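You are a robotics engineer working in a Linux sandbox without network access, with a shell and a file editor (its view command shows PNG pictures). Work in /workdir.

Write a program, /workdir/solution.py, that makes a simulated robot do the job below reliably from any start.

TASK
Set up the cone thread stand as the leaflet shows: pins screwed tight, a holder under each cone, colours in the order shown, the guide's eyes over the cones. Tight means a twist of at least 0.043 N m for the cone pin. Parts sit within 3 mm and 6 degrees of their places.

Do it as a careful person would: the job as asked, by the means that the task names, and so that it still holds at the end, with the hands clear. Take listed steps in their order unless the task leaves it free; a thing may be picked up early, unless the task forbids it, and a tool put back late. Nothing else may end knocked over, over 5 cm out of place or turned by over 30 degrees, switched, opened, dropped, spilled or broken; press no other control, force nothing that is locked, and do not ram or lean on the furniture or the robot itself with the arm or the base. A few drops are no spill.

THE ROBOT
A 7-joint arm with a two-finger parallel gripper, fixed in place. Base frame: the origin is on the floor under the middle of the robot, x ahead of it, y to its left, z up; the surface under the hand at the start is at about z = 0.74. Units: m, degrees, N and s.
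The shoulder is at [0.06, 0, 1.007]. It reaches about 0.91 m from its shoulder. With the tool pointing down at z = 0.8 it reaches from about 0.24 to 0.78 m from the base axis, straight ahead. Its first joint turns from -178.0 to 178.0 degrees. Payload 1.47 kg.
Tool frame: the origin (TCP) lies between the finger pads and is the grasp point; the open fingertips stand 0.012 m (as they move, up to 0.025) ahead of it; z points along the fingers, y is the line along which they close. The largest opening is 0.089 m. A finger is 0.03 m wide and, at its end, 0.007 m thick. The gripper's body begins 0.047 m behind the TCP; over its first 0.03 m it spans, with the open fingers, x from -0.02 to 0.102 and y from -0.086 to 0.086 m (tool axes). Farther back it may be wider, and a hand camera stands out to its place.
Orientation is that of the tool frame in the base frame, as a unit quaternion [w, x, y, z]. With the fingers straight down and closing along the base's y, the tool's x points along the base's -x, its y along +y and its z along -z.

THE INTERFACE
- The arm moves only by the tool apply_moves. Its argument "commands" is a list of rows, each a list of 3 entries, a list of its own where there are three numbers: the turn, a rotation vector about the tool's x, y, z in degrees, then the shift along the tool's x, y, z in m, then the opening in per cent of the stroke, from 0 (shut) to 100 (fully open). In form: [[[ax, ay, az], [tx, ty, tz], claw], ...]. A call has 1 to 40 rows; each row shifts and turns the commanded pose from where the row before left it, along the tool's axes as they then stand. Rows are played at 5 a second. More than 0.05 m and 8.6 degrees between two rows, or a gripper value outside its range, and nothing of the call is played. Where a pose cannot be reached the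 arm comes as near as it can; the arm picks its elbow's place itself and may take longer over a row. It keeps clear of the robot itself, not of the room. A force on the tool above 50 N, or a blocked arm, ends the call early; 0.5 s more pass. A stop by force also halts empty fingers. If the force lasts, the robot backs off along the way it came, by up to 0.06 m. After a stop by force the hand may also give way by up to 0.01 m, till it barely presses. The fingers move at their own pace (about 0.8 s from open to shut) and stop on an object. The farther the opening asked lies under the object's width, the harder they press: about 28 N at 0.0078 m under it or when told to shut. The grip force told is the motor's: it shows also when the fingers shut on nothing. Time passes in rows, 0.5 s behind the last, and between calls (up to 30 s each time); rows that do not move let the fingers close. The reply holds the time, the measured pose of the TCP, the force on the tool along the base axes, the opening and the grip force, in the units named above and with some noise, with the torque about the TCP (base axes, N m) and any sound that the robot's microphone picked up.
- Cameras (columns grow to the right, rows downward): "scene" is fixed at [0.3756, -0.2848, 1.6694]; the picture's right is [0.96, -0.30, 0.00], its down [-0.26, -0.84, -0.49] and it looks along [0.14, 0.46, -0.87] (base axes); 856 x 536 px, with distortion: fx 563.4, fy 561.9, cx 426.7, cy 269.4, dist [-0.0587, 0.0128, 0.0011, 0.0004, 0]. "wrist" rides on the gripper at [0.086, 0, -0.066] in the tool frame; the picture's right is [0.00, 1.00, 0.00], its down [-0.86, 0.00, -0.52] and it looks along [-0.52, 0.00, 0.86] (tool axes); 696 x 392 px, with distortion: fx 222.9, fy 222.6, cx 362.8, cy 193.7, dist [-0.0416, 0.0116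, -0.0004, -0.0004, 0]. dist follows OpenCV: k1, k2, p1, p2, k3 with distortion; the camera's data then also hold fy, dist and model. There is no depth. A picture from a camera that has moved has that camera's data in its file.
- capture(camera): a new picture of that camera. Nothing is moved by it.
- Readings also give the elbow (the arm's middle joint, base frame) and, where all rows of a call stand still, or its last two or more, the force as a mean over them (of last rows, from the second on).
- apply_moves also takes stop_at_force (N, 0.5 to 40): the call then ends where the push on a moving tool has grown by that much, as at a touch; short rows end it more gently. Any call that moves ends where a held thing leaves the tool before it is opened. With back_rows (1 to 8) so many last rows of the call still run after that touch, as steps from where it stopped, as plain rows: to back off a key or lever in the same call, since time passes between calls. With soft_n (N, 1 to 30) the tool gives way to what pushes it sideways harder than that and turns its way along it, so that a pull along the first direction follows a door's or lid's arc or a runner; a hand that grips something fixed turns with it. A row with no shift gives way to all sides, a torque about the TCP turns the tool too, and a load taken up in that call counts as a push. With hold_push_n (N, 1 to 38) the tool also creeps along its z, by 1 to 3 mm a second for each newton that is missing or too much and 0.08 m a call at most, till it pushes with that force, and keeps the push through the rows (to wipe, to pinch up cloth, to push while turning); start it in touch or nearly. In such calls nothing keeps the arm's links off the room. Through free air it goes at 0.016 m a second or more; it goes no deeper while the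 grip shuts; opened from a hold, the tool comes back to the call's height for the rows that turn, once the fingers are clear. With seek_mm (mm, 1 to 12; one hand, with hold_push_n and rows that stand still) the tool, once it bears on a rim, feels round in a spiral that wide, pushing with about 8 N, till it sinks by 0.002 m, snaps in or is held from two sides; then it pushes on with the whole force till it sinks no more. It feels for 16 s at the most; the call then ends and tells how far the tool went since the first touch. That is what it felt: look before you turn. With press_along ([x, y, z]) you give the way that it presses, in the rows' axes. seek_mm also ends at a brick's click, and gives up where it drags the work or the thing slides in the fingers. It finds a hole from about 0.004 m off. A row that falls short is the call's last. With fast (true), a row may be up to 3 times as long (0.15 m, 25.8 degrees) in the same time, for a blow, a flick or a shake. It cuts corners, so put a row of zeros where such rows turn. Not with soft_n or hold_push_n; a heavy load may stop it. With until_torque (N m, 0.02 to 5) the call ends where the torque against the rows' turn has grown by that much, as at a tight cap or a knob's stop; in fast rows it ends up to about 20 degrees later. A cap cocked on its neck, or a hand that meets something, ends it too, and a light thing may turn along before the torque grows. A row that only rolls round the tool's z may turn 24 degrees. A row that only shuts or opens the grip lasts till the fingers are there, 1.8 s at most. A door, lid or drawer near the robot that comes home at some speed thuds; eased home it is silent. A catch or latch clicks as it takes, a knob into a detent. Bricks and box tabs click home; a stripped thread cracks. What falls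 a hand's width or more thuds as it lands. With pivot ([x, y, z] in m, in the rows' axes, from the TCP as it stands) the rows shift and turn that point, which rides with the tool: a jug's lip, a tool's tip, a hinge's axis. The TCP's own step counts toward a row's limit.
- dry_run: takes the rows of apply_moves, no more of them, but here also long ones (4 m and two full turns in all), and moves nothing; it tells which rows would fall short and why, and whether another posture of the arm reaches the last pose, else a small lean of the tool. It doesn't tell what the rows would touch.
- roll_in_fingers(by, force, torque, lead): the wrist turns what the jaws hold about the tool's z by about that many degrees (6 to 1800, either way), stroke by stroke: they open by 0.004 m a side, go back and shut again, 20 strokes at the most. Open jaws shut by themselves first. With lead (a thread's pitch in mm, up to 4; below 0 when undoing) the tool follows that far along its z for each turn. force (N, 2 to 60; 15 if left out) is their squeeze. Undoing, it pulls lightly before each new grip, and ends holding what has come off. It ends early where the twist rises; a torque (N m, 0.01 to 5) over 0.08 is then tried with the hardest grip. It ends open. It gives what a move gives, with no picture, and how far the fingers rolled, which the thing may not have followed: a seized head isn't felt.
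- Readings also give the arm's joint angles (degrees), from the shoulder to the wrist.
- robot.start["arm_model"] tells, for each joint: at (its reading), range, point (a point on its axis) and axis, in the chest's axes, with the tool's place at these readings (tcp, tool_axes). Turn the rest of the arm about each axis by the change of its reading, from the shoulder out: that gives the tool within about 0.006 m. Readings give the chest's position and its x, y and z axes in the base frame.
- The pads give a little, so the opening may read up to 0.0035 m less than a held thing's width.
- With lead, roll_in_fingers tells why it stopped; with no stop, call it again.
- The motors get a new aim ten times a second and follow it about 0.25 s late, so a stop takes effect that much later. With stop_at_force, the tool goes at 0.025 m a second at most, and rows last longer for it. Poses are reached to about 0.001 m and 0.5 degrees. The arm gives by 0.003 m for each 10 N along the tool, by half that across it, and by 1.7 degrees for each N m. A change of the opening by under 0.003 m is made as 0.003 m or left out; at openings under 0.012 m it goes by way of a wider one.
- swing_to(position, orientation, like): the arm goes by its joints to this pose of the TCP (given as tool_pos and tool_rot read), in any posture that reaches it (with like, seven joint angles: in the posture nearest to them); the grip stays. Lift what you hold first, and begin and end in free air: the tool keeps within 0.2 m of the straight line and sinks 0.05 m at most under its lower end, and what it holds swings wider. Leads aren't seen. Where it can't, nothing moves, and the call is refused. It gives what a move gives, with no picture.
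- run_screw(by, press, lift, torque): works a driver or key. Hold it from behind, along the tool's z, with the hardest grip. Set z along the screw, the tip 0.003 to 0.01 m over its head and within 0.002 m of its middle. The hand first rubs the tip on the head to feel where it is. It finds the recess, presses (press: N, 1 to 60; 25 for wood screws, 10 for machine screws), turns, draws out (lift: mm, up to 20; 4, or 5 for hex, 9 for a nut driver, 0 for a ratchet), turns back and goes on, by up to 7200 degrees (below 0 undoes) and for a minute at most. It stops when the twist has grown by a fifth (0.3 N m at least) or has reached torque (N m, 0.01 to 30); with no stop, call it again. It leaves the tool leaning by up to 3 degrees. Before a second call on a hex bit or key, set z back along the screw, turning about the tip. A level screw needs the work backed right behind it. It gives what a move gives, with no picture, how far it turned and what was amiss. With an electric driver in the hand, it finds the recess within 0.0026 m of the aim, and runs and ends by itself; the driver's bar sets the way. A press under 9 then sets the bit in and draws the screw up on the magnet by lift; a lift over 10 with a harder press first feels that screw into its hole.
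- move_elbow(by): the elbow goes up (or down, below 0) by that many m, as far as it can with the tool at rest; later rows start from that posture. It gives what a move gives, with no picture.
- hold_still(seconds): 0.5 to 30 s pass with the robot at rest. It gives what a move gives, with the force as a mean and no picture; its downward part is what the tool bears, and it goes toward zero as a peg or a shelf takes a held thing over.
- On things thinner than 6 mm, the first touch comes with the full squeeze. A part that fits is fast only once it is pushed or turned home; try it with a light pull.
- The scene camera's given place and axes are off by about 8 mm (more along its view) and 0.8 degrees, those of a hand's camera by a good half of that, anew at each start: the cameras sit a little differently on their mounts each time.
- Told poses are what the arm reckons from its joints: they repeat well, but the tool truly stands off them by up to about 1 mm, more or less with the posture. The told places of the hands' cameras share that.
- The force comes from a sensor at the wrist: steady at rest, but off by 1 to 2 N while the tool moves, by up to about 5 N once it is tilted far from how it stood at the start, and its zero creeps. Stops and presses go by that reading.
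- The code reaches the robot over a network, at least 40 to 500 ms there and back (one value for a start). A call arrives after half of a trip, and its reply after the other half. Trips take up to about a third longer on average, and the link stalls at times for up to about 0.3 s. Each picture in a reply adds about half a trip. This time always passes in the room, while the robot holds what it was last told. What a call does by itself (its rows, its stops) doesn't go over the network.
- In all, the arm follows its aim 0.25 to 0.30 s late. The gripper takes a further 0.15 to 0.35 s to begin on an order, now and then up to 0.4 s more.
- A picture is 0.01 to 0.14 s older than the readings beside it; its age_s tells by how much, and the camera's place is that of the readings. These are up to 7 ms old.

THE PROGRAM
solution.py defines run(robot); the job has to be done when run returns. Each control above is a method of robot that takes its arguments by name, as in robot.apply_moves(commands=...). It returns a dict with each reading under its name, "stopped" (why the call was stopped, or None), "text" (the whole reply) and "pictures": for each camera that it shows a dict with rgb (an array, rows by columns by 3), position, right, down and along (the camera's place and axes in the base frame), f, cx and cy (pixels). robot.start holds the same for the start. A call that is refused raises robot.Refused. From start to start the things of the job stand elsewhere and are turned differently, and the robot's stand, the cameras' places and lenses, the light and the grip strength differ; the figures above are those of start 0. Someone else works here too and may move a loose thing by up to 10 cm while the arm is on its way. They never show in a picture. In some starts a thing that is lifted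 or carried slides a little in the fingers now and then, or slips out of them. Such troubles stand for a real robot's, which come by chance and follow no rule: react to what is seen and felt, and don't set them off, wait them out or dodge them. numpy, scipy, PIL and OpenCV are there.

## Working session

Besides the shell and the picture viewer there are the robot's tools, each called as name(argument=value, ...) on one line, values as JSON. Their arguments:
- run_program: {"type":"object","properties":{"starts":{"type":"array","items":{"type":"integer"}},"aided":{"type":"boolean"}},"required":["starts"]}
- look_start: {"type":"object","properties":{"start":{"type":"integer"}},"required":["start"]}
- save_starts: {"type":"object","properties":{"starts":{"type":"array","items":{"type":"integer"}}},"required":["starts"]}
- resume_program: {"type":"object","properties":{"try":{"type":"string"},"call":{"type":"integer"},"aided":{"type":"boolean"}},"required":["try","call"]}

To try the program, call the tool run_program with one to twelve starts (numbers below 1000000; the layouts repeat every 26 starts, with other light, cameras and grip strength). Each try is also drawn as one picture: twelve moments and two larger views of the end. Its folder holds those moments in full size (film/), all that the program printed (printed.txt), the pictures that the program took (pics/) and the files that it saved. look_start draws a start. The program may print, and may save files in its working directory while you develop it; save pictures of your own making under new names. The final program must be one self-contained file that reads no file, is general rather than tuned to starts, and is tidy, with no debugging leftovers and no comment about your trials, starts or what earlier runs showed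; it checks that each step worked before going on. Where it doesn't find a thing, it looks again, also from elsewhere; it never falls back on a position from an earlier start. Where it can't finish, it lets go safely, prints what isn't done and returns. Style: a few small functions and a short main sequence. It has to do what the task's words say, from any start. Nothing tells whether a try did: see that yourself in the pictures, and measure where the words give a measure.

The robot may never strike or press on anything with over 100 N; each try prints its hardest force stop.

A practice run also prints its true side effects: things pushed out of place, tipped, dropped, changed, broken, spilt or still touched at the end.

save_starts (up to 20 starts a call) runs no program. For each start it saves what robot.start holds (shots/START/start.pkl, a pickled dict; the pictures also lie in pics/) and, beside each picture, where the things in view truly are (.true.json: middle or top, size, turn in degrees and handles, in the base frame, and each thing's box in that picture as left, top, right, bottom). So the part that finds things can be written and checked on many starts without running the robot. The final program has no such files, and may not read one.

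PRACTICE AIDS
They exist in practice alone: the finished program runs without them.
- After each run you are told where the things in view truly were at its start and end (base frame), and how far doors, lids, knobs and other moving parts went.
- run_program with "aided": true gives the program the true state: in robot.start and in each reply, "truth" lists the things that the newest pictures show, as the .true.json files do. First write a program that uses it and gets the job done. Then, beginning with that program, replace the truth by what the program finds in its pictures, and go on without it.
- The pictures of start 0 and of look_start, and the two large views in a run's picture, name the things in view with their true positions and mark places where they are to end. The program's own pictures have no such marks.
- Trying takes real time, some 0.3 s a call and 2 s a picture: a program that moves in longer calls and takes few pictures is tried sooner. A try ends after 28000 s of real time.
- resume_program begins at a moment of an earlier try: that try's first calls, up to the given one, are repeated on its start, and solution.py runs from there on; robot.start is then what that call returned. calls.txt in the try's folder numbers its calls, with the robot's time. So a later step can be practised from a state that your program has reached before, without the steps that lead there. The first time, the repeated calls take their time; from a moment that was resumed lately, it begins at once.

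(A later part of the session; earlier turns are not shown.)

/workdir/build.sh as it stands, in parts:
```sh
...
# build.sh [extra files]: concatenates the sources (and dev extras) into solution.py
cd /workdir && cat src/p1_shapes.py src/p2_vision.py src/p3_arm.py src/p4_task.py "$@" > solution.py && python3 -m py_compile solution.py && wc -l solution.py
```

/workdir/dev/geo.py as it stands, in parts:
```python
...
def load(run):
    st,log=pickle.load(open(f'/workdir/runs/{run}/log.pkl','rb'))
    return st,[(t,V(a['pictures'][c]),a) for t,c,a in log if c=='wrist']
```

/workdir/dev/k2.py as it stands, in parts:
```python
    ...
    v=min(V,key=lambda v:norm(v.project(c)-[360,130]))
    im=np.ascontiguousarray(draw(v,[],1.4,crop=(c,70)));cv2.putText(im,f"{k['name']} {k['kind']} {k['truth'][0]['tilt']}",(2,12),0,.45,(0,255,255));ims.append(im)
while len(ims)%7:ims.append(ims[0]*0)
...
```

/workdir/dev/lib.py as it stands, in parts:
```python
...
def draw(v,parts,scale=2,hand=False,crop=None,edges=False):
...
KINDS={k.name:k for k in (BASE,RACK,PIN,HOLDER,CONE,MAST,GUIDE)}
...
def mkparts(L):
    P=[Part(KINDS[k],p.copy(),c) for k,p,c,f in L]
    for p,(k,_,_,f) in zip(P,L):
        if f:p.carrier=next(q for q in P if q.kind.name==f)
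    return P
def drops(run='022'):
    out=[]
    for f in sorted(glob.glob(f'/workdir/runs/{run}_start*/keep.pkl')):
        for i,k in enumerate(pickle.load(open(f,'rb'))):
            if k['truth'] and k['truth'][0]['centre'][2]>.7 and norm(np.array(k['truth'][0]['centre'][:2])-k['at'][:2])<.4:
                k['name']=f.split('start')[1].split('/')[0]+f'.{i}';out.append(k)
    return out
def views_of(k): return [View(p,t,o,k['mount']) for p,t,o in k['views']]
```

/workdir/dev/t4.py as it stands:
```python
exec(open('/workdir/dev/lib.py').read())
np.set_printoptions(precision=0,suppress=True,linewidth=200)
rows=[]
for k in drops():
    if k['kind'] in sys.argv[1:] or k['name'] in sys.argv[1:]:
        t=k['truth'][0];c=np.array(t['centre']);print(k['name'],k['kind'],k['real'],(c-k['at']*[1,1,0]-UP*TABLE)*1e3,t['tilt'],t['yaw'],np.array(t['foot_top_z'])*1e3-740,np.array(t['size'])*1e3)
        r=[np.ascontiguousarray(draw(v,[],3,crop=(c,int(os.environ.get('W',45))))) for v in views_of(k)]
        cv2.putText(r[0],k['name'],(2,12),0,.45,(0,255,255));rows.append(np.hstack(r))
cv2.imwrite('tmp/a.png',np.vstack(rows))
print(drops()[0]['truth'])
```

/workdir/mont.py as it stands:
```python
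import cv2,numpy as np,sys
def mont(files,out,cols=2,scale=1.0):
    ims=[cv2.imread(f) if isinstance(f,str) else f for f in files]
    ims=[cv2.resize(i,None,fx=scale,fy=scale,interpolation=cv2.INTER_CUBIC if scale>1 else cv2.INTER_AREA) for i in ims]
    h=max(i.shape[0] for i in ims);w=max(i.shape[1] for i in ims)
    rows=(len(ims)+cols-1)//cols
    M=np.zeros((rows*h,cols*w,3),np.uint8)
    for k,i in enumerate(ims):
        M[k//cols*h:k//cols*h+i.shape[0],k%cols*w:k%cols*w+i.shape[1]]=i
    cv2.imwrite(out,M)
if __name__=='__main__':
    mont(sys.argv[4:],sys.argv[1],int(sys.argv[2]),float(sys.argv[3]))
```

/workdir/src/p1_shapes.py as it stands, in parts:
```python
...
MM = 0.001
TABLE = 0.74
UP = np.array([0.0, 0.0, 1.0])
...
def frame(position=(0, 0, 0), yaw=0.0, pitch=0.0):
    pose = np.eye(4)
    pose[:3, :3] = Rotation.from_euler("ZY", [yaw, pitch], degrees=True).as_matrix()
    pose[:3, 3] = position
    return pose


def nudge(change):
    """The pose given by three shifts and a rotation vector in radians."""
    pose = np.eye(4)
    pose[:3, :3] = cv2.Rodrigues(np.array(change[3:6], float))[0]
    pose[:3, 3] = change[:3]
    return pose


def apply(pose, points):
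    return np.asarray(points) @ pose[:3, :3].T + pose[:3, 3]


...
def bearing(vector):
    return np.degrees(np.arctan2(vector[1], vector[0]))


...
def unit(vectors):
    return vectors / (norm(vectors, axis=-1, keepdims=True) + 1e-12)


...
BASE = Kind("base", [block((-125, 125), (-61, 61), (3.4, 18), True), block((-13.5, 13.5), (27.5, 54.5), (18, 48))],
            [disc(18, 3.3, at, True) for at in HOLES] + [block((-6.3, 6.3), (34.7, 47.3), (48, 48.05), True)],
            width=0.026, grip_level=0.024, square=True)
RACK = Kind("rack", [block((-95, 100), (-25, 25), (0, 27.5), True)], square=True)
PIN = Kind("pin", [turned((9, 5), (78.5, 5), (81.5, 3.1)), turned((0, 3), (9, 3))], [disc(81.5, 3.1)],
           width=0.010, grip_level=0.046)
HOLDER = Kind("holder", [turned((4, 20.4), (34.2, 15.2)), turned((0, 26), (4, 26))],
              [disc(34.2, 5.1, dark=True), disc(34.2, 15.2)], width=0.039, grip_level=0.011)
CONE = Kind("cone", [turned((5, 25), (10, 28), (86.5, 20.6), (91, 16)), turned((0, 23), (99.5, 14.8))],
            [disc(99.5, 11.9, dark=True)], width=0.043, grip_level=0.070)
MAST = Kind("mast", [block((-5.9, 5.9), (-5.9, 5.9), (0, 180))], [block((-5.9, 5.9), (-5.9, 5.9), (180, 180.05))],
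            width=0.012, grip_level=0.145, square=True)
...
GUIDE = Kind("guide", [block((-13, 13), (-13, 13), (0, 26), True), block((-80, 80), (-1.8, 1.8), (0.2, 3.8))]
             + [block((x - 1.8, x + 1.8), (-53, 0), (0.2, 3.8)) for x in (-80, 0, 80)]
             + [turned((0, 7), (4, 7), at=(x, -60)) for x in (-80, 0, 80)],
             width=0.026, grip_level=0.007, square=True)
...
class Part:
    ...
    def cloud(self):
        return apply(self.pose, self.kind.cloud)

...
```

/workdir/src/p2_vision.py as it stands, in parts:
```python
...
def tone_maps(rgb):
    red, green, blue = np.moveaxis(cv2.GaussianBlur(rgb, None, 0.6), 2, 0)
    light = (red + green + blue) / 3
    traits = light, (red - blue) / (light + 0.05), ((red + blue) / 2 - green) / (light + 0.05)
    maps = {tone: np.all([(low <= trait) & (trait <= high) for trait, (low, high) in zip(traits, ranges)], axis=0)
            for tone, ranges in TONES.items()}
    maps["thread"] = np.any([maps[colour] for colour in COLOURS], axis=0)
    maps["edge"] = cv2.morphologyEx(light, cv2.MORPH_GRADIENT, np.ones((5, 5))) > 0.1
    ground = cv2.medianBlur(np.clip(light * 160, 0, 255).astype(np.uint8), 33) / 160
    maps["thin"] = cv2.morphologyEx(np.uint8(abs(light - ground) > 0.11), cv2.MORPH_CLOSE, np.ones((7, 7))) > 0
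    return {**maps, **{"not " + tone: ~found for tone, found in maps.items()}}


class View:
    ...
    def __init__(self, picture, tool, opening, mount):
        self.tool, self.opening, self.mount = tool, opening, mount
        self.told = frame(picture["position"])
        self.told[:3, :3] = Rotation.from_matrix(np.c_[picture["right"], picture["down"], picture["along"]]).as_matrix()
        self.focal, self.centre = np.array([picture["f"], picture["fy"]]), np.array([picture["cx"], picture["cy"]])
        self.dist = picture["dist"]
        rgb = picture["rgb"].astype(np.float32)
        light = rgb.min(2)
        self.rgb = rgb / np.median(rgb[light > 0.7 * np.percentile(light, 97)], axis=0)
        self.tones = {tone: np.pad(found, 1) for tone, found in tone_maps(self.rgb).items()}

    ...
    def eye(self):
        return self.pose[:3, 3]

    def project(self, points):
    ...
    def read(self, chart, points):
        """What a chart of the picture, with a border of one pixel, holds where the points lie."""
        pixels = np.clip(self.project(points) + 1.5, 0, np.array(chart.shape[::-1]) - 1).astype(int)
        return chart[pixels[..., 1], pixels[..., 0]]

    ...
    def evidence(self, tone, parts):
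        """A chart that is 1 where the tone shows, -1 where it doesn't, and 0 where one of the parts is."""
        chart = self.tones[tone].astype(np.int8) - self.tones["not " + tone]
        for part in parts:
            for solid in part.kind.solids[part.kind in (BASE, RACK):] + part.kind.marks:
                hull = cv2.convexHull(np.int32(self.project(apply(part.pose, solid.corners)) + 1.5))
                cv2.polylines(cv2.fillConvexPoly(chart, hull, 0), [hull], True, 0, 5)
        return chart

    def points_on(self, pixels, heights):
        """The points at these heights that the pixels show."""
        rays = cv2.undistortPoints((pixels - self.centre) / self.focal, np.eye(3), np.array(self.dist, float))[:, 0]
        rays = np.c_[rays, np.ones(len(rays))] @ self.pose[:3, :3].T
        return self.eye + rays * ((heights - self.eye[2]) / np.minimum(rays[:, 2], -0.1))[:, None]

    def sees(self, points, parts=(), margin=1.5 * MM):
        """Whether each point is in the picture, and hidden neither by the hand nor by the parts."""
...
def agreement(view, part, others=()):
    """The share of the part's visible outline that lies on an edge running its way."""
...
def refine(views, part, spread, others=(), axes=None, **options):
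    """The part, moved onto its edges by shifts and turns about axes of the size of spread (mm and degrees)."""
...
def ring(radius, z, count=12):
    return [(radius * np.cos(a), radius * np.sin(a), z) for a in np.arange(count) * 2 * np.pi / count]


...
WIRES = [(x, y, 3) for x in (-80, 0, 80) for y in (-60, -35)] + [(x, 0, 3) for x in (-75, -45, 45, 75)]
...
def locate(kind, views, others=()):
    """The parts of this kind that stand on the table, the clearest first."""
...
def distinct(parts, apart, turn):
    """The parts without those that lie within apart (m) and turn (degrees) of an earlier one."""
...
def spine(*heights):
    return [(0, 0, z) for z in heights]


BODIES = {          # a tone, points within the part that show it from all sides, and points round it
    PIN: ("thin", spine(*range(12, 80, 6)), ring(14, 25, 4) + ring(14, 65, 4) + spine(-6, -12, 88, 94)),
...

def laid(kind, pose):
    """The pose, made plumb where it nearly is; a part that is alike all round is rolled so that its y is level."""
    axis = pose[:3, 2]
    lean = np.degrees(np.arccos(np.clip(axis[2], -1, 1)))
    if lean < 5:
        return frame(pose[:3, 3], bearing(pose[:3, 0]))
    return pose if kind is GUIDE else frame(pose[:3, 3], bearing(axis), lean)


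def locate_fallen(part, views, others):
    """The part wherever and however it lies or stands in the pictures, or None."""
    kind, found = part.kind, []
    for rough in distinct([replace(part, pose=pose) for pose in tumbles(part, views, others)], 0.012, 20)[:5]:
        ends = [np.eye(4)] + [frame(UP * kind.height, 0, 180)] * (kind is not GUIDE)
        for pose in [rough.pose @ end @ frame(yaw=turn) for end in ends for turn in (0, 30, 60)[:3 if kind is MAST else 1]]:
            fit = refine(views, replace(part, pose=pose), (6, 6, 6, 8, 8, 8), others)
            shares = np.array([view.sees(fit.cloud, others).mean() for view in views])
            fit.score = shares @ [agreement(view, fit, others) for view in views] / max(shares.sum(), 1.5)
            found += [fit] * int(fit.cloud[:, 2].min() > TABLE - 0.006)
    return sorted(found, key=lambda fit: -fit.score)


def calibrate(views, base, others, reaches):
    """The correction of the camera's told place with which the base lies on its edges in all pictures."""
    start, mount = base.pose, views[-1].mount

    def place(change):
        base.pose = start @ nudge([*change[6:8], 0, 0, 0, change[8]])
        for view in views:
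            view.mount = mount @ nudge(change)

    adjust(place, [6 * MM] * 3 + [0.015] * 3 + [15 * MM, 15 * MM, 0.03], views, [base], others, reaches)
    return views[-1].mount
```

View /workdir/tmp/a.png

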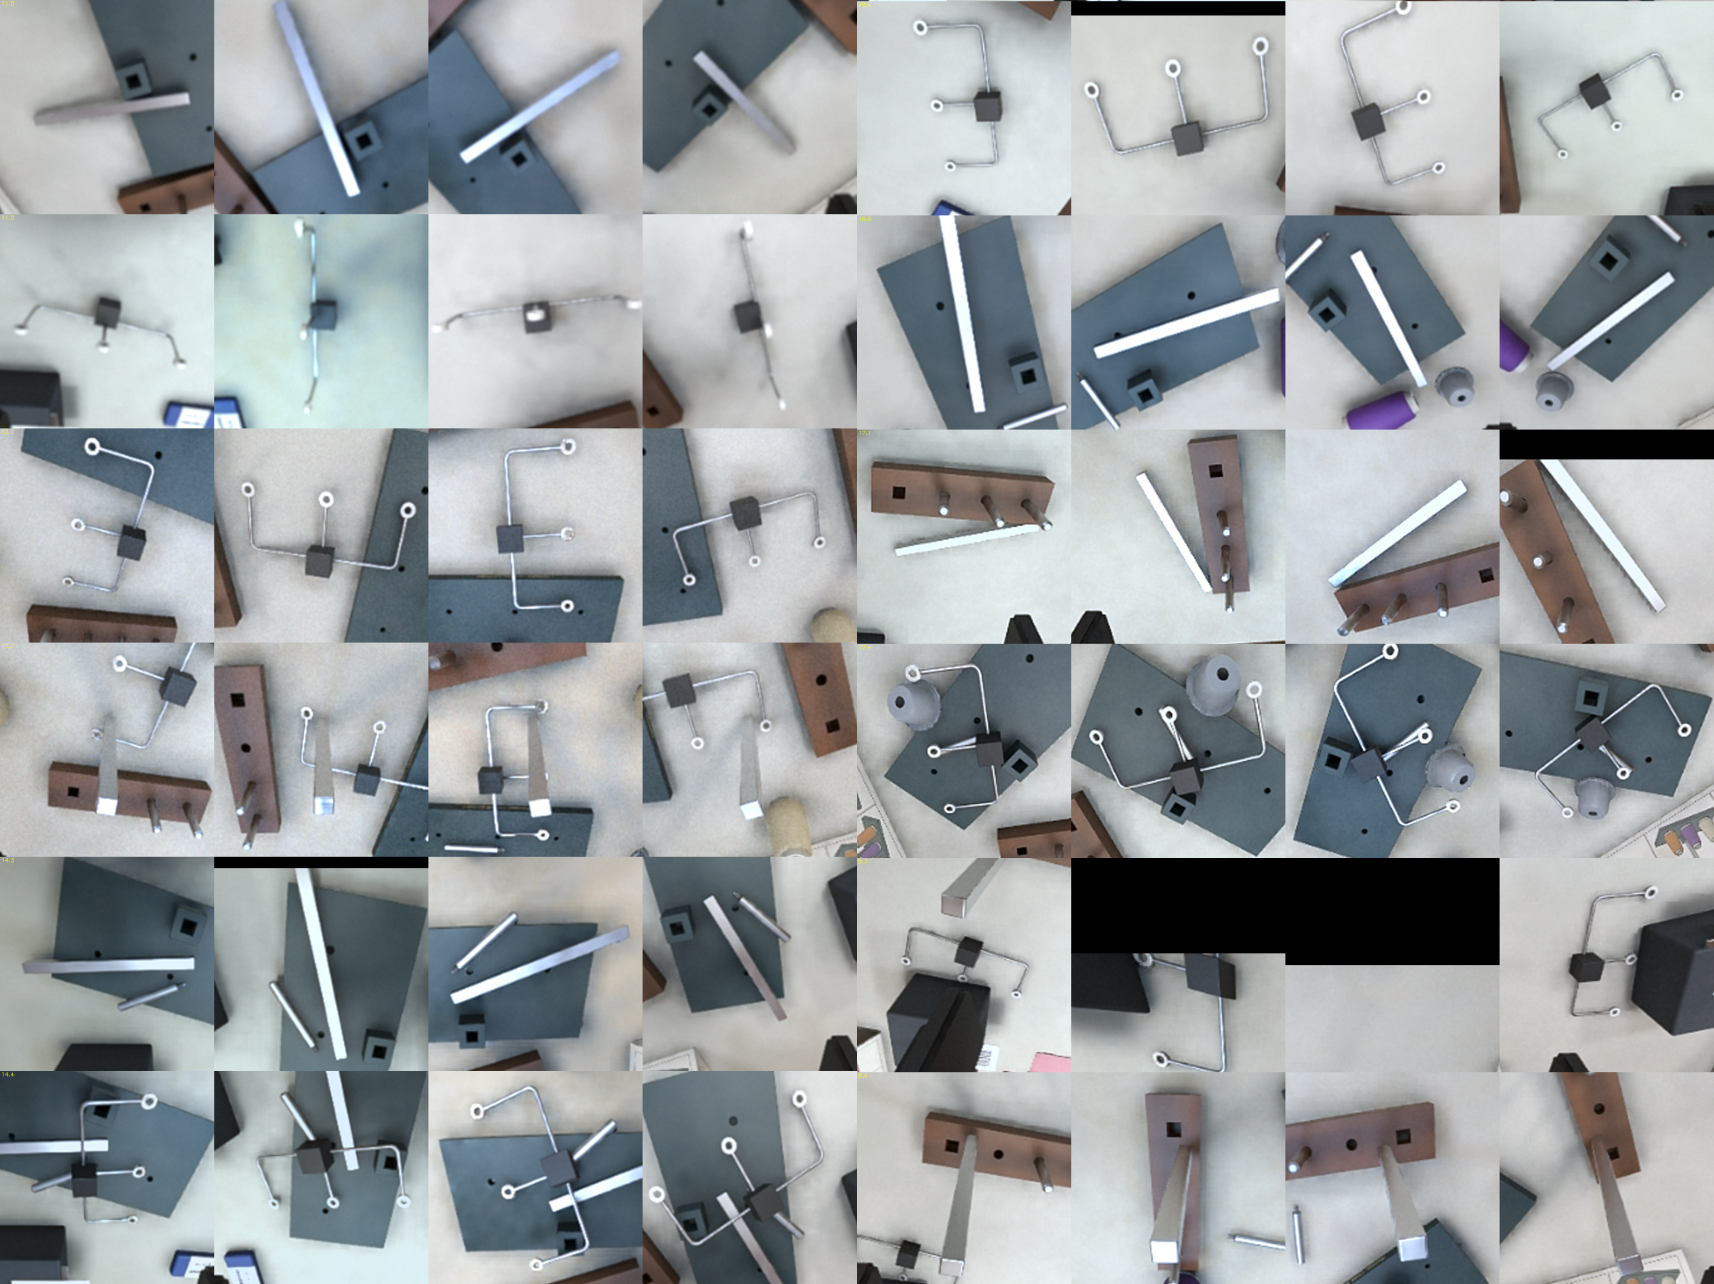

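```bash
cd /workdir && W=42 python3 dev/t4.py holder | head -20 && python3 -c "
import cv2;a=cv2.imread('/workdir/tmp/a.png');a=cv2.resize(a,None,fx=.7,fy=.7,interpolation=cv2.INTER_AREA);cv2.imwrite('/workdir/tmp/a.png',a)"; python3 dev/t4.py cone 2>/dev/null >tmp/o.txt; head -8 tmp/o.txt;  W=42 python3 dev/t4.py holder >/dev/null; python3 -c "
import cv2;a=cv2.imread('/workdir/tmp/a.png');a=cv2.resize(a,None,fx=.7,fy=.7,interpolation=cv2.INTER_AREA);cv2.imwrite('/workdir/tmp/a.png',a)"
```

```text
12.2 holder False [-187. -108.   17.] 0 -65.0 [ 0. 34.] [52. 49. 34.]
14.0 holder True [ -59. -122.   20.] 106 16.0 [-16.  56.] [52. 49. 34.]
14.5 holder False [  9. -83.  30.] 108 106.0 [-8. 68.] [52. 49. 34.]
16.5 holder False [138.  54.  17.] 0 17.0 [ 0. 34.] [52. 49. 34.]
17.3 holder False [15. 36. 27.] 27 -56.0 [-1. 55.] [52. 49. 34.]
8.0 holder False [-1. -2. 35.] 0 100.0 [18. 52.] [52. 49. 34.]
[{'name': 'square mast', 'centre': [0.39, 0.444, 0.76], 'size': [0.012, 0.012, 0.18], 'yaw': -53.0, 'tilt': 99, 'foot_top_z': [0.74, 0.781]}]
11.3 cone True [ 7.  4. 50.] 0 -70.0 [  0. 100.] [ 56.  56. 100.]
11.4 cone False [-28. -56.  24.] 95 -44.0 [-15.  63.] [ 56.  56. 100.]
12.4 cone False [83. -8. 42.] 95 94.0 [ 1. 84.] [ 56.  56. 100.]
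16.1 cone True [ 128. -333.   24.] 95 -2.0 [-12.  60.] [ 56.  56. 100.]
16.2 cone False [ 75. -87.  50.] 0 122.0 [  0. 100.] [ 56.  56. 100.]
17.0 cone False [-98.  30.  24.] 95 74.0 [-18.  66.] [ 56.  56. 100.]
8.2 cone False [ 2.  4. 68.] 0 -102.0 [ 18. 118.] [ 56.  56. 100.]
[{'name': 'square mast', 'centre': [0.39, 0.444, 0.76], 'size': [0.012, 0.012, 0.18], 'yaw': -53.0, 'tilt': 99, 'foot_top_z': [0.74, 0.781]}]
```

View /workdir/tmp/a.png

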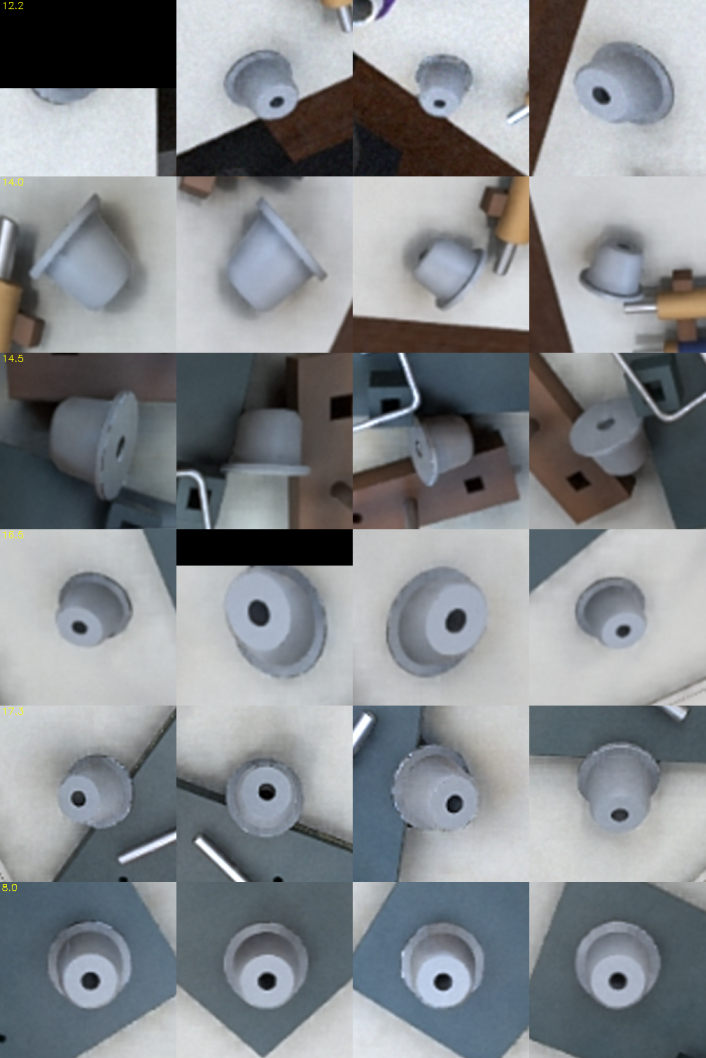

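```bash
cd /workdir && cp -r src tmp/src_mid && python3 - <<'E'
import re
s=open('src/p2_vision.py').read()
s=s.replace('''    ground = cv2.medianBlur(np.clip(light * 160, 0, 255).astype(np.uint8), 33) / 160
    maps["thin"] = cv2.morphologyEx(np.uint8(abs(light - ground) > 0.11), cv2.MORPH_CLOSE, np.ones((7, 7))) > 0
''','''    maps["shine"] = cv2.morphologyEx(light, cv2.MORPH_TOPHAT, np.ones((9, 9))) > 0.15
    table = cv2.medianBlur(np.uint8(np.where(light > 0.7, light, 1).clip(0, 1.5) * 160), 61) / 160
    maps["odd"] = (abs(light - table) > 0.12) & ~maps["teal"] & ~maps["brown"]
''')
a=s.index('BODIES = {');b=s.index('def laid(')
s=s[:a]+'''def sleeve(radius, *heights):
    return [point for z in heights for point in ring(radius, z, 6)]


EYES = [(x + dx, y - 60, 2) for x in (-80, 0, 80) for dx, y, _ in ring(5, 0, 3)]
BODIES = {          # tones, the points in or round a part that show them from all sides, and their weight
    PIN: [("shine", spine(*range(12, 80, 6)), 1), ("not shine", sleeve(12, 25, 65) + spine(4, 86), 0.5),
          ("edge", spine(0, 3), 0.2), ("not edge", spine(-8, 90), 0.2)],
    MAST: [("odd", spine(*range(5, 180, 14)), 1), ("not odd", sleeve(18, 45, 135) + spine(-8, -16, 188, 196), 0.9)],
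    HOLDER: [("grey", sleeve(12, 31) + ring(22, 2), 0.6), ("odd", sleeve(12, 31) + ring(22, 2), 0.6),
             ("not odd", sleeve(25, 36) + ring(33, 0) + spine(-10, 46), 0.7)],
    CONE: [("{}", sleeve(16, 82) + ring(21, 14), 1.3), ("not {}", sleeve(29, 85) + ring(36, 10) + spine(-10, 108), 0.6)],
    GUIDE: [("slate", sleeve(9, 6, 21), 0.5), ("not slate", sleeve(28, 13), 0.3), ("edge", WIRES + EYES, 0.6),
            ("not edge", [(x, y, 2) for x in (-100, -40, 40, 100) for y in (-30, -60, 25)], 0.5)],
}


def tumbles(part, views, others, doubt):
    """Poses in any attitude, with their scores, in which the part has its tones in all the pictures."""
    random, probes, count = np.random.default_rng(0), BODIES[part.kind], 30000
    charts = [[view.evidence(tone.format(part.colour), others) for view in views] for tone, *_ in probes]
    core, middle = np.array(probes[0][1]) * MM, UP * part.kind.height / 2

    def support(charts, points):
        return sum(view.read(chart, points) for view, chart in zip(views, charts)) / len(views)

    def scores(places, turns):
        total = -doubt(places)
        for shown, (_, points, weight) in zip(charts, probes):
            total += weight * support(shown, places[:, None] + (np.array(points) * MM - middle) @ turns.inv().as_matrix()).mean(1)
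        lowest = places[:, 2] + ((core - middle) @ turns.as_matrix()[:, 2].T).min(0)
        return total - 40 * (TABLE + 2 * MM - lowest).clip(0) - 10 * (lowest - TABLE - 0.04).clip(0)

    places = np.vstack([view.points_on(random.choice(np.argwhere(chart.T == chart.max()) - 1.0, count),
                                       TABLE + 0.21 * random.random(count) ** 2) for view, chart in zip(views, charts[0])])
    odds = np.exp(4 * (support(charts[0], places) - 2 * doubt(places)))
    turns = Rotation.from_euler("ZYZ", random.uniform(0, 2 * np.pi, (count, 3)))
    places = random.choice(places, count, p=odds / odds.sum()) - turns.apply(random.choice(core, count) - middle)
    merits = scores(places, turns)
    for kept, spread in ((3000, 8), (1500, 6), (800, 5), (400, 4), (200, 3), (200, 2), (200, 1.5)):
        best = np.argsort(-merits)[:kept]
        places, turns, merits = places[best], turns[best], merits[best]
        for _ in range(8):
            jolts = random.normal(0, spread * MM, (2, kept, 3))
            tried = places + jolts[0], Rotation.from_rotvec(jolts[1] / abs(core - middle).max()) * turns
            gains = scores(*tried) - merits
            better = gains > 0
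            places[better], turns[better], merits = tried[0][better], tried[1][better], merits + gains.clip(0)
    changes = np.c_[places - turns.apply(middle), turns.as_rotvec()]
    return [replace(part, pose=nudge(changes[index]), score=merits[index]) for index in np.argsort(-merits)]


'''+s[b:]
a=s.index('def locate_fallen');b=s.index('def calibrate(')
s=s[:a]+'''def locate_fallen(part, views, others, doubt):
    """The part wherever and however it lies or stands in the pictures, or None."""
    kind, found = part.kind, []
    for rough in distinct(tumbles(part, views, others, doubt), 0.012, 20)[:5]:
        ends = [np.eye(4)] + [frame(UP * kind.height, 0, 180)] * (kind is not GUIDE)
        for pose in [rough.pose @ end @ frame(yaw=turn) for end in ends for turn in (0, 30, 60)[:3 if kind is MAST else 1]]:
            fit = refine(views, replace(part, pose=pose), (6, 6, 6, 8, 8, 8), others)
            shares = np.array([view.sees(fit.cloud, others).mean() for view in views])
            fit.score = shares @ [agreement(view, fit, others) for view in views] / max(shares.sum(), 1.5)
            fit.rough = rough
            found += [fit] * int(fit.cloud[:, 2].min() > TABLE - 0.006)
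    return sorted(found, key=lambda fit: -fit.score)


'''+s[b:]
open('src/p2_vision.py','w').write(s)
E
cat > dev/t2.py <<'E'
exec(open('/workdir/dev/lib.py').read())
np.set_printoptions(precision=0,suppress=True,linewidth=200)
ims=[];D=sorted(drops(),key=lambda k:k['kind'])
FIRST={}
for k in drops():FIRST.setdefault(k['name'].split('.')[0],k)
for i,k in enumerate(D):
    if sys.argv[1:] and k['kind'] not in sys.argv[1:] and k['name'] not in sys.argv[1:]:continue
    V=views_of(k);c=np.array(k['truth'][0]['centre']);P=mkparts(k['parts']);kind=KINDS[k['kind']];t=time.time()
    B=ConvexHull(np.vstack([p.cloud for p in mkparts(FIRST[k['name'].split('.')[0]]['parts'])])[:,:2]).equations
    def doubt(pl):return ((pl[:,:2]@B[:,:2].T+B[:,2]).max(1)*6).clip(0,.5)+norm((pl-k['at'])[:,:2],axis=1)
    if k['name'].startswith('11.'):
        for v in V[:1]:
            f=locate(BASE,V)
            if f:P[0].pose=f[0].pose
    f=f"tmp/fall_{k['name'].split('.')[0]}.pkl";old=pickle.load(open(f,'rb')) if os.path.exists(f) else {}
    P+=[Part(KINDS[n],p) for j,(n,p) in old.items() if j<int(k['name'].split('.')[1])]
    F=locate_fallen(Part(kind,frame(k['at']),k['colour']),V,P,doubt)
    def e(p):return (apply(p.pose,[0,-.0265*(kind is GUIDE),kind.height/2])-c)*1e3
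    def d(p):return f"{p.score:.2f} {e(p)} {np.degrees(np.arccos(p.pose[2,2])):.0f} y{bearing(p.pose[:3,2]):.0f}"
    good=F and norm(e(F[0]))<7
    print('ok ' if good else 'BAD',k['name'],k['kind'],k['truth'][0]['tilt'],'|',' | '.join(d(p) for p in F[:2]),'|| rough',F and d(max((p.rough for p in F),key=lambda p:p.score)),f'{time.time()-t:.0f}s',flush=True)
    if good:
        old=pickle.load(open(f,'rb')) if os.path.exists(f) else {};old[int(k['name'].split('.')[1])]=(k['kind'],F[0].pose);pickle.dump(old,open(f,'wb'))
    v=min(V,key=lambda v:norm(v.project(c)-[360,130]))
    im=np.ascontiguousarray(draw(v,F[:1],2,crop=(c,55)));cv2.putText(im,f"{k['name']} {k['kind']} {k['truth'][0]['tilt']}",(2,12),0,.45,(0,255,255));ims.append(im)
while len(ims)%6:ims.append(ims[0]*0)
cv2.imwrite(os.environ.get('OUT','tmp/a.png'),np.vstack([np.hstack(ims[i:i+6]) for i in range(0,len(ims),6)]))
E
export OMP_NUM_THREADS=1; (OUT=tmp/a.png python3 dev/t2.py pin mast > tmp/o1.txt 2>&1 &  OUT=tmp/b.png python3 dev/t2.py holder cone guide > tmp/o2.txt 2>&1; wait); cat tmp/o1.txt tmp/o2.txt
```

```text
Traceback (most recent call last):
  File "/workdir/dev/t2.py", line 17, in <module>
    F=locate_fallen(Part(kind,frame(k['at']),k['colour']),V,P,doubt)
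  File "/workdir/src/p2_vision.py", line 345, in locate_fallen
    for rough in distinct(tumbles(part, views, others, doubt), 0.012, 20)[:5]:
                          ~~~~~~~^^^^^^^^^^^^^^^^^^^^^^^^^^^^
  File "/workdir/src/p2_vision.py", line 301, in tumbles
    charts = [[view.evidence(tone.format(part.colour), others) for view in views] for tone, *_ in probes]
               ~~~~~~~~~~~~~^^^^^^^^^^^^^^^^^^^^^^^^^^^^^^^^^^
  File "/workdir/src/p2_vision.py", line 78, in evidence
    chart = self.tones[tone].astype(np.int8) - self.tones["not " + tone]
                                               ~~~~~~~~~~^^^^^^^^^^^^^^^
KeyError: 'not not odd'
Traceback (most recent call last):
  File "/workdir/dev/t2.py", line 17, in <module>
    F=locate_fallen(Part(kind,frame(k['at']),k['colour']),V,P,doubt)
  File "/workdir/src/p2_vision.py", line 345, in locate_fallen
    for rough in distinct(tumbles(part, views, others, doubt), 0.012, 20)[:5]:
                          ~~~~~~~^^^^^^^^^^^^^^^^^^^^^^^^^^^^
  File "/workdir/src/p2_vision.py", line 301, in tumbles
    charts = [[view.evidence(tone.format(part.colour), others) for view in views] for tone, *_ in probes]
               ~~~~~~~~~~~~~^^^^^^^^^^^^^^^^^^^^^^^^^^^^^^^^^^
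  File "/workdir/src/p2_vision.py", line 78, in evidence
    chart = self.tones[tone].astype(np.int8) - self.tones["not " + tone]
                                               ~~~~~~~~~~^^^^^^^^^^^^^^^
KeyError: 'not not cream'
```

```bash
cd /workdir && python3 - <<'E'
s=open('src/p2_vision.py').read()
s=s.replace('''chart = self.tones[tone].astype(np.int8) - self.tones["not " + tone]''','''chart = np.pad(np.where(self.tones[tone][1:-1, 1:-1], 1, -1), 1).astype(np.int8)''')
open('src/p2_vision.py','w').write(s)
E
export OMP_NUM_THREADS=1; (OUT=tmp/a.png python3 dev/t2.py pin mast > tmp/o1.txt 2>&1 &  OUT=tmp/b.png python3 dev/t2.py holder cone guide > tmp/o2.txt 2>&1; wait); cat tmp/o1.txt tmp/o2.txt | sed 's/\. / /g; s/  */ /g'
```

```text
BAD 11.0 mast 99 | 0.25 [-94 -98 -4.] 85 y129 | 0.20 [-15 -12 -4.] 84 y129 || rough 1.35 [ -96 -109 -2.] 99 y-52 4s
BAD 12.3 mast 0 | 0.66 [-28 57 -85.] 89 y-180 | 0.58 [-31 58 -75.] 89 y-180 || rough 1.39 [-27 50 -75.] 83 y-179 3s
ok 14.3 mast 90 | 0.89 [-1 -0 -1.] 90 y2 | 0.88 [-1 0 -0.] 90 y2 || rough 1.28 [-117 -103 -16.] 90 y178 3s
ok 16.6 mast 90 | 0.82 [-1 -3 0.] 90 y-89 | 0.82 [-0 -3 -0.] 90 y91 || rough 1.57 [-0 -1 4.] 88 y92 3s
ok 17.1 mast 90 | 0.79 [-1 0 -1.] 90 y-163 | 0.78 [-1 1 -1.] 90 y-163 || rough 1.26 [ 0 -0 11.] 90 y-163 3s
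BAD 8.4 mast 0 | 0.54 [ -22 -139 -99.] 94 y30 | 0.46 [ -37 -151 -99.] 91 y32 || rough 1.28 [ -25 -130 -98.] 90 y34 3s
BAD 11.2 pin 90 | 0.61 [216 21 29.] 77 y-146 | 0.49 [209 17 32.] 93 y39 || rough 1.32 [1 1 6.] 88 y20 2s
BAD 12.1 pin 90 | 0.41 [-8 5 -2.] 98 y161 | 0.41 [-9 0 3.] 92 y-14 || rough 1.80 [-0 -0 2.] 84 y167 1s
BAD 14.1 pin 90 | 0.42 [ 7 3 -1.] 84 y-144 | 0.40 [ 8 3 -5.] 102 y31 || rough 1.64 [-1 1 5.] 98 y37 1s
ok 16.0 pin 90 | 0.43 [-1 -4 -3.] 88 y56 | 0.30 [ 5 5 -1.] 90 y-127 || rough 1.59 [ 1 -3 -0.] 94 y51 1s
ok 16.3 pin 90 | 0.37 [-1 -1 -4.] 95 y-165 | 0.32 [-9 -3 -4.] 84 y15 || rough 1.73 [-2 -1 5.] 96 y-166 1s
BAD 17.2 pin 90 | 0.43 [ 8 1 -4.] 76 y-173 | 0.35 [ 0 1 -7.] 97 y13 || rough 1.75 [ 1 1 -2.] 95 y10 1s
ok 8.1 pin 90 | 0.65 [-1 -1 -2.] 92 y-100 | 0.49 [-1 -1 -2.] 88 y77 || rough 1.78 [-1 2 4.] 88 y-100 1s
ok 11.3 cone 0 | 0.35 [-0 1 -5.] 1 y40 | 0.18 [ 4 -3 -6.] 152 y95 || rough 1.00 [ 0 4 -9.] 4 y-22 3s
ok 11.4 cone 95 | 0.68 [-0 0 0.] 96 y-115 | 0.39 [ 0 -3 15.] 127 y-120 || rough 1.30 [ 5 3 20.] 38 y57 2s
ok 12.4 cone 95 | 0.71 [0 0 1.] 94 y7 | 0.71 [ 0 -0 1.] 94 y7 || rough 1.36 [-4 2 20.] 47 y178 2s
BAD 16.1 cone 95 | 0.29 [-352 143 43.] 76 y-147 | 0.22 [-360 134 29.] 133 y43 || rough -0.04 [-341 148 46.] 118 y35 2s
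BAD 16.2 cone 0 | 0.16 [36 61 -2.] 141 y-21 | 0.16 [24 63 1.] 151 y-54 || rough 1.13 [30 65 9.] 32 y155 2s
BAD 17.0 cone 95 | 0.25 [-7 -3 29.] 140 y142 | 0.23 [ -6 -11 16.] 117 y136 || rough 1.03 [-8 -3 24.] 33 y-36 2s
ok 8.2 cone 0 | 0.93 [-0 -1 2.] 0 y147 | 0.88 [-0 -1 0.] 1 y131 || rough 0.97 [ -2 1 -30.] 178 y125 2s
ok 11.5 guide 90 | 0.68 [1 1 2.] 90 y-56 | 0.25 [-0 1 3.] 90 y139 || rough 1.25 [-5 9 5.] 110 y125 3s
ok 12.0 guide 8 | 0.75 [ 0 -0 1.] 9 y93 | 0.74 [ 0 -0 1.] 9 y93 || rough 1.61 [ 1 -2 -3.] 11 y151 2s
ok 14.4 guide 17 | 0.64 [-1 0 0.] 18 y99 | 0.63 [-1 0 0.] 18 y99 || rough 1.06 [-0 1 6.] 15 y119 2s
ok 16.4 guide 0 | 0.69 [ 1 -2 -0.] 1 y-138 | 0.69 [ 1 -2 -0.] 1 y-134 || rough 1.82 [-2 -3 1.] 5 y-143 2s
ok 17.4 guide 7 | 0.57 [ 0 -0 1.] 8 y104 | 0.56 [ 0 -0 1.] 8 y101 || rough 1.18 [ -1 -5 -23.] 173 y-8 2s
ok 8.3 guide 0 | 0.61 [-0 1 -0.] 1 y-131 | 0.59 [-0 1 -1.] 2 y-133 || rough 1.13 [-1 -1 -4.] 7 y92 2s
BAD 12.2 holder 0 | 0.19 [118 186 9.] 122 y-126 | 0.18 [151 181 1.] 159 y-126 || rough 0.85 [152 181 8.] 9 y17 2s
BAD 14.0 holder 106 | 0.07 [ 89 224 7.] 129 y137 | 0.05 [ 73 228 8.] 149 y121 || rough 0.89 [ 78 218 9.] 51 y-72 2s
BAD 14.5 holder 108 | 0.17 [-90 153 5.] 66 y162 | 0.11 [-124 157 6.] 64 y163 || rough 0.67 [-122 160 13.] 67 y161 2s
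ok 16.5 holder 0 | 0.83 [-0 -2 -0.] 1 y72 | 0.24 [-13 -3 1.] 156 y-62 || rough 0.72 [-14 5 11.] 29 y151 2s
BAD 17.3 holder 27 | 0.24 [-4 -3 -7.] 146 y-20 | 0.12 [-6 2 1.] 14 y-103 || rough 1.01 [ 2 -6 2.] 6 y-86 2s
ok 8.0 holder 0 | 0.86 [-0 -0 2.] 0 y-12 | 0.31 [ -6 -1 -16.] 115 y149 || rough 1.09 [-2 3 0.] 13 y128 2s
```

```bash
cd /workdir && python3 - <<'E'
import re
s=open('src/p2_vision.py').read()
a=s.index('def sleeve(');b=s.index('def laid(')
s=s[:a]+'''def flanks(*rings):
    return [(0, side * radius, z) for z, radius in rings for side in (-1, 1)]


def taper(foot, top, count, out=0):
    """Points on both flanks from one (height, radius) to another, moved out by so many mm."""
    return flanks(*np.linspace(foot, top, count) + [0, out])


EYES = [(x + dx, y - 60, 2) for x in (-80, 0, 80) for dx, y, _ in ring(5, 0, 3)]
BODIES = {          # tones, the points that show them while the part's x faces the camera, and their weight
    PIN: [("shine", spine(*range(12, 80, 6)), 1), ("not shine", taper((20, 8), (70, 8), 3) + spine(4, 86), 0.5),
          ("edge", spine(0, 3), 0.2), ("not edge", spine(-8, 90), 0.2)],
    MAST: [("odd", spine(*range(5, 180, 14)), 0.6), ("edge", taper((5, 7), (175, 7), 8), 0.6),
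           ("not edge", taper((15, 17), (165, 17), 4), 0.4), ("not odd", spine(-7, -14, 187, 194), 0.3)],
    HOLDER: [("grey", ring(22, 2, 6) + ring(12, 31, 6), 0.5), ("odd", ring(22, 2, 6) + ring(12, 31, 6), 0.3),
             ("edge", taper((2, 26), (3, 26), 1) + taper((15, 18.5), (33, 15.4), 3), 0.5),
             ("not grey", taper((2, 32), (34, 21), 3) + ring(22, -8, 4) + ring(12, 42, 4), 0.6)],
    CONE: [("{}", taper((14, 28), (82, 21), 4, -5) + spine(14, 48), 1.1),
           ("not {}", taper((14, 28), (82, 21), 4, 4) + ring(24, -2, 4) + ring(16, 100, 4), 0.8)],
    GUIDE: [("slate", ring(9, 6, 6) + ring(9, 21, 6), 0.5), ("not slate", ring(28, 13, 6), 0.3), ("edge", WIRES + EYES, 0.6),
            ("not edge", [(x, y, 2) for x in (-100, -40, 40, 100) for y in (-30, -60, 25)], 0.5)],
}


def support(points, parts):
    """How high the table, or the base or the rack on it, is under each of the points."""
    level = np.full(points.shape[:-1], TABLE)
    for part in parts:
        if part.kind in (BASE, RACK):
            slab, local = part.kind.solids[0].corners, apply(inv(part.pose), points)
            level[((local > slab.min(0)) & (local < slab.max(0)))[..., :2].all(-1)] = TABLE + slab[:, 2].max()
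    return level


def tumbles(part, views, others, doubt):
    """The part at rest in the poses, likeliest first, in which it has its tones in all the pictures."""
    kind, random, count = part.kind, np.random.default_rng(0), 20000
    charts = [[view.evidence(tone.format(part.colour), others) for tone, *_ in BODIES[kind]] for view in views]
    middle = UP * kind.height / 2
    probes, rim = [np.array(points) * MM - middle for _, points, _ in BODIES[kind]], random.choice(kind.cloud, 60) - middle

    def settled(places, turns):
        points = places[:, None] + rim @ turns.inv().as_matrix()
        return places + UP * (support(points, others) - points[..., 2]).max(1)[:, None]

    def merits(places, turns):
        total, axes = -doubt(places) - 8 * (places[:, 2] - support(places, others) - middle[2]), turns.inv().as_matrix()
        for view, shown in zip(views, charts):
            if kind is not GUIDE:
                axes[:, 1] = unit(np.cross(axes[:, 2], view.eye - places))
                axes[:, 0] = np.cross(axes[:, 1], axes[:, 2])
            for chart, points, (*_, weight) in zip(shown, probes, BODIES[kind]):
                total += weight / len(views) * view.read(chart, places[:, None] + points @ axes).mean(1)
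        return total

    places = np.vstack([view.points_on(random.choice(np.argwhere(shown[0].T > 0.5 * shown[0].max()) - 1.0, count),
                                       TABLE + 0.15 * random.random(count) ** 2) for view, shown in zip(views, charts)])
    odds = np.exp(4 * np.mean([view.read(shown[0], places) for view, shown in zip(views, charts)], 0) - 8 * doubt(places))
    turns = Rotation.from_euler("ZYZ", random.normal(0, [9, 0.1, 9], (count, 3))
                                + random.integers(0, 3, (count, 1)) * [0, np.pi / 2, 0])
    places = settled(random.choice(places, count, p=odds / odds.sum()) - turns.apply(random.choice(probes[0], count)), turns)
    scores = merits(places, turns)
    for kept, spread in ((2000, 8), (1000, 6), (500, 5), (300, 4), (200, 3), (200, 2), (200, 1)):
        best = np.argsort(-scores)[:kept]
        places, turns, scores = places[best], turns[best], scores[best]
        for _ in range(8):
            jolts = random.normal(0, spread * MM, (2, kept, 3))
            turned_to = Rotation.from_rotvec(jolts[1] / abs(probes[0]).max()) * turns
            moved_to = settled(places + jolts[0], turned_to)
            gains = (merits(moved_to, turned_to) - scores).clip(0)
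            places[gains > 0], turns[gains > 0], scores = moved_to[gains > 0], turned_to[gains > 0], scores + gains
    changes = np.c_[places - turns.apply(middle), turns.as_rotvec()]
    return [replace(part, pose=nudge(changes[index]), score=scores[index]) for index in np.argsort(-scores)]


'''+s[b:]
s=s.replace('''.astype(np.int8)
        for part in parts:''','''.astype(np.float32)
        for part in parts:''').replace('''True, 0, 5)
        return chart''','''True, 0, 5)
        return cv2.GaussianBlur(chart, None, 0.8)''')
s=s.replace("return sorted(found, key=lambda fit: -fit.score)\n","return sorted(found, key=lambda fit: -fit.score-fit.rough.score)\n")
s=s.replace(" - 8 * (places[:, 2] - support(places, others) - middle[2]),"," - 2 * (places[:, 2] - support(places, others)),")
open('src/p2_vision.py','w').write(s)
E
cat > t2.sh <<'E'
export OMP_NUM_THREADS=1; (OUT=tmp/a.png python3 dev/t2.py pin mast guide > tmp/o1.txt 2>&1 &  OUT=tmp/b.png python3 dev/t2.py holder cone  > tmp/o2.txt 2>&1; wait); cat tmp/o1.txt tmp/o2.txt | sed 's/\. / /g; s/  */ /g'
E
sh t2.sh
```

```text
ok 11.5 guide 90 | 0.68 [1 1 2.] 90 y-56 | 0.24 [-4 8 -3.] 111 y124 || rough 1.24 [-6 7 -0.] 111 y125 3s
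ok 12.0 guide 8 | 0.75 [ 0 -0 1.] 9 y93 | 0.76 [ 0 -0 1.] 9 y92 || rough 1.54 [ 1 -3 3.] 10 y101 2s
ok 14.4 guide 17 | 0.64 [-1 0 0.] 19 y99 | 0.61 [-1 0 1.] 17 y99 || rough 1.06 [-2 0 6.] 22 y119 2s
ok 16.4 guide 0 | 0.69 [ 1 -2 -0.] 1 y-137 | 0.69 [ 1 -2 -0.] 1 y-138 || rough 1.79 [ 1 -2 3.] 3 y-133 2s
ok 17.4 guide 7 | 0.58 [ 0 -0 1.] 8 y103 | 0.21 [ 1 -3 -21.] 172 y-63 || rough 1.16 [ -1 -3 -14.] 162 y-172 2s
ok 8.3 guide 0 | 0.60 [-0 1 -1.] 1 y-176 | 0.60 [ 0 1 -1.] 2 y-131 || rough 1.05 [-3 -9 7.] 9 y75 2s
BAD 11.0 mast 99 | 0.19 [ 26 -53 -13.] 89 y131 | 0.18 [ 29 -55 -16.] 91 y-49 || rough 0.98 [ 33 -50 -11.] 90 y-50 4s
BAD 12.3 mast 0 | 0.55 [-31 59 -71.] 90 y0 | 0.52 [-31 57 -68.] 91 y0 || rough 1.20 [-32 50 -81.] 92 y0 3s
ok 14.3 mast 90 | 0.90 [-1 0 -0.] 90 y2 | 0.89 [-1 -0 -1.] 90 y2 || rough 1.32 [ 0 -1 2.] 90 y2 4s
ok 16.6 mast 90 | 0.80 [-1 -3 0.] 90 y91 | 0.81 [-1 -3 0.] 91 y-89 || rough 1.55 [-1 -4 3.] 94 y-89 4s
ok 17.1 mast 90 | 0.79 [-1 1 -1.] 90 y-163 | 0.78 [-1 0 -1.] 90 y17 || rough 1.43 [7 1 6.] 94 y17 4s
BAD 8.4 mast 0 | 0.51 [ -24 -138 -106.] 94 y29 | 0.45 [ -18 -131 -102.] 96 y29 || rough 1.23 [ -17 -126 -99.] 98 y30 4s
ok 11.2 pin 90 | 0.40 [-1 -1 -2.] 86 y17 | 0.63 [216 22 31.] 82 y-143 || rough 1.10 [0 1 1.] 92 y17 2s
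BAD 12.1 pin 90 | 0.35 [-9 2 -5.] 86 y-16 | 0.25 [ 0 -1 -7.] 97 y165 || rough 1.82 [-0 -0 2.] 94 y164 1s
BAD 14.1 pin 90 | 0.41 [ 7 3 -1.] 84 y-144 | 0.26 [-0 -1 -6.] 94 y33 || rough 1.70 [0 1 1.] 92 y38 1s
ok 16.0 pin 90 | 0.27 [-0 -4 -1.] 84 y55 | 0.40 [ 5 4 -3.] 87 y-128 || rough 1.48 [-0 -3 -1.] 91 y53 1s
BAD 16.3 pin 90 | 0.38 [-9 -3 -4.] 86 y14 | 0.37 [-1 -1 -4.] 94 y-165 || rough 1.77 [-1 -1 -0.] 90 y-166 1s
BAD 17.2 pin 90 | 0.38 [ 7 -1 0.] 96 y-171 | 0.36 [-2 2 -3.] 86 y12 || rough 1.81 [0 0 2.] 87 y10 1s
ok 8.1 pin 90 | 0.64 [-1 -0 -2.] 91 y-100 | 0.52 [-2 -9 -2.] 88 y79 || rough 1.52 [-2 0 2.] 87 y-100 1s
ok 11.3 cone 0 | 0.36 [-0 1 -5.] 1 y49 || rough 0.98 [0 1 1.] 7 y-88 2s
ok 11.4 cone 95 | 0.74 [0 1 1.] 94 y-115 | 0.75 [0 1 2.] 94 y-115 || rough 1.60 [-2 -3 4.] 90 y-115 2s
ok 12.4 cone 95 | 0.71 [0 0 1.] 95 y7 | 0.72 [ 0 -0 1.] 94 y7 || rough 1.68 [7 1 1.] 98 y8 1s
BAD 16.1 cone 95 | 0.15 [-426 465 -4.] 97 y144 | 0.02 [-435 481 -1.] 89 y-40 || rough -0.08 [-426 467 3.] 88 y-44 2s
BAD 16.2 cone 0 | 0.80 [ 39 55 -23.] 97 y3 | 0.79 [ 39 55 -23.] 97 y3 || rough 1.29 [ 47 56 -26.] 98 y5 2s
ok 17.0 cone 95 | 0.65 [-1 1 0.] 94 y162 | 0.63 [-1 1 1.] 95 y162 || rough 1.41 [-7 3 -0.] 94 y161 2s
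ok 8.2 cone 0 | 0.92 [-0 -1 2.] 0 y158 | 0.40 [ 0 3 -21.] 175 y85 || rough 0.95 [-1 1 -0.] 3 y7 1s
BAD 12.2 holder 0 | 0.18 [204 169 1.] 138 y-138 | 0.10 [218 170 10.] 102 y-176 || rough 0.29 [218 172 11.] 74 y7 2s
ok 14.0 holder 106 | 0.27 [-0 -0 7.] 78 y152 | 0.26 [2 0 8.] 98 y-30 || rough 0.45 [2 1 8.] 82 y153 2s
ok 14.5 holder 108 | 0.71 [-1 -1 -0.] 107 y-12 | 0.73 [-1 -1 -0.] 107 y-12 || rough 0.62 [-3 -2 3.] 102 y-8 2s
ok 16.5 holder 0 | 0.83 [-0 -2 -0.] 0 y61 | 0.15 [-166 -208 2.] 113 y-62 || rough 0.76 [-2 -3 6.] 16 y6 2s
ok 17.3 holder 27 | 0.34 [-1 -1 1.] 105 y-42 | 0.34 [-6 5 -7.] 107 y152 || rough 1.01 [ 1 -2 1.] 102 y-35 2s
ok 8.0 holder 0 | 0.87 [-0 -0 2.] 0 y-29 | 0.49 [-4 1 -7.] 139 y153 || rough 0.73 [-2 5 -1.] 118 y95 1s
```

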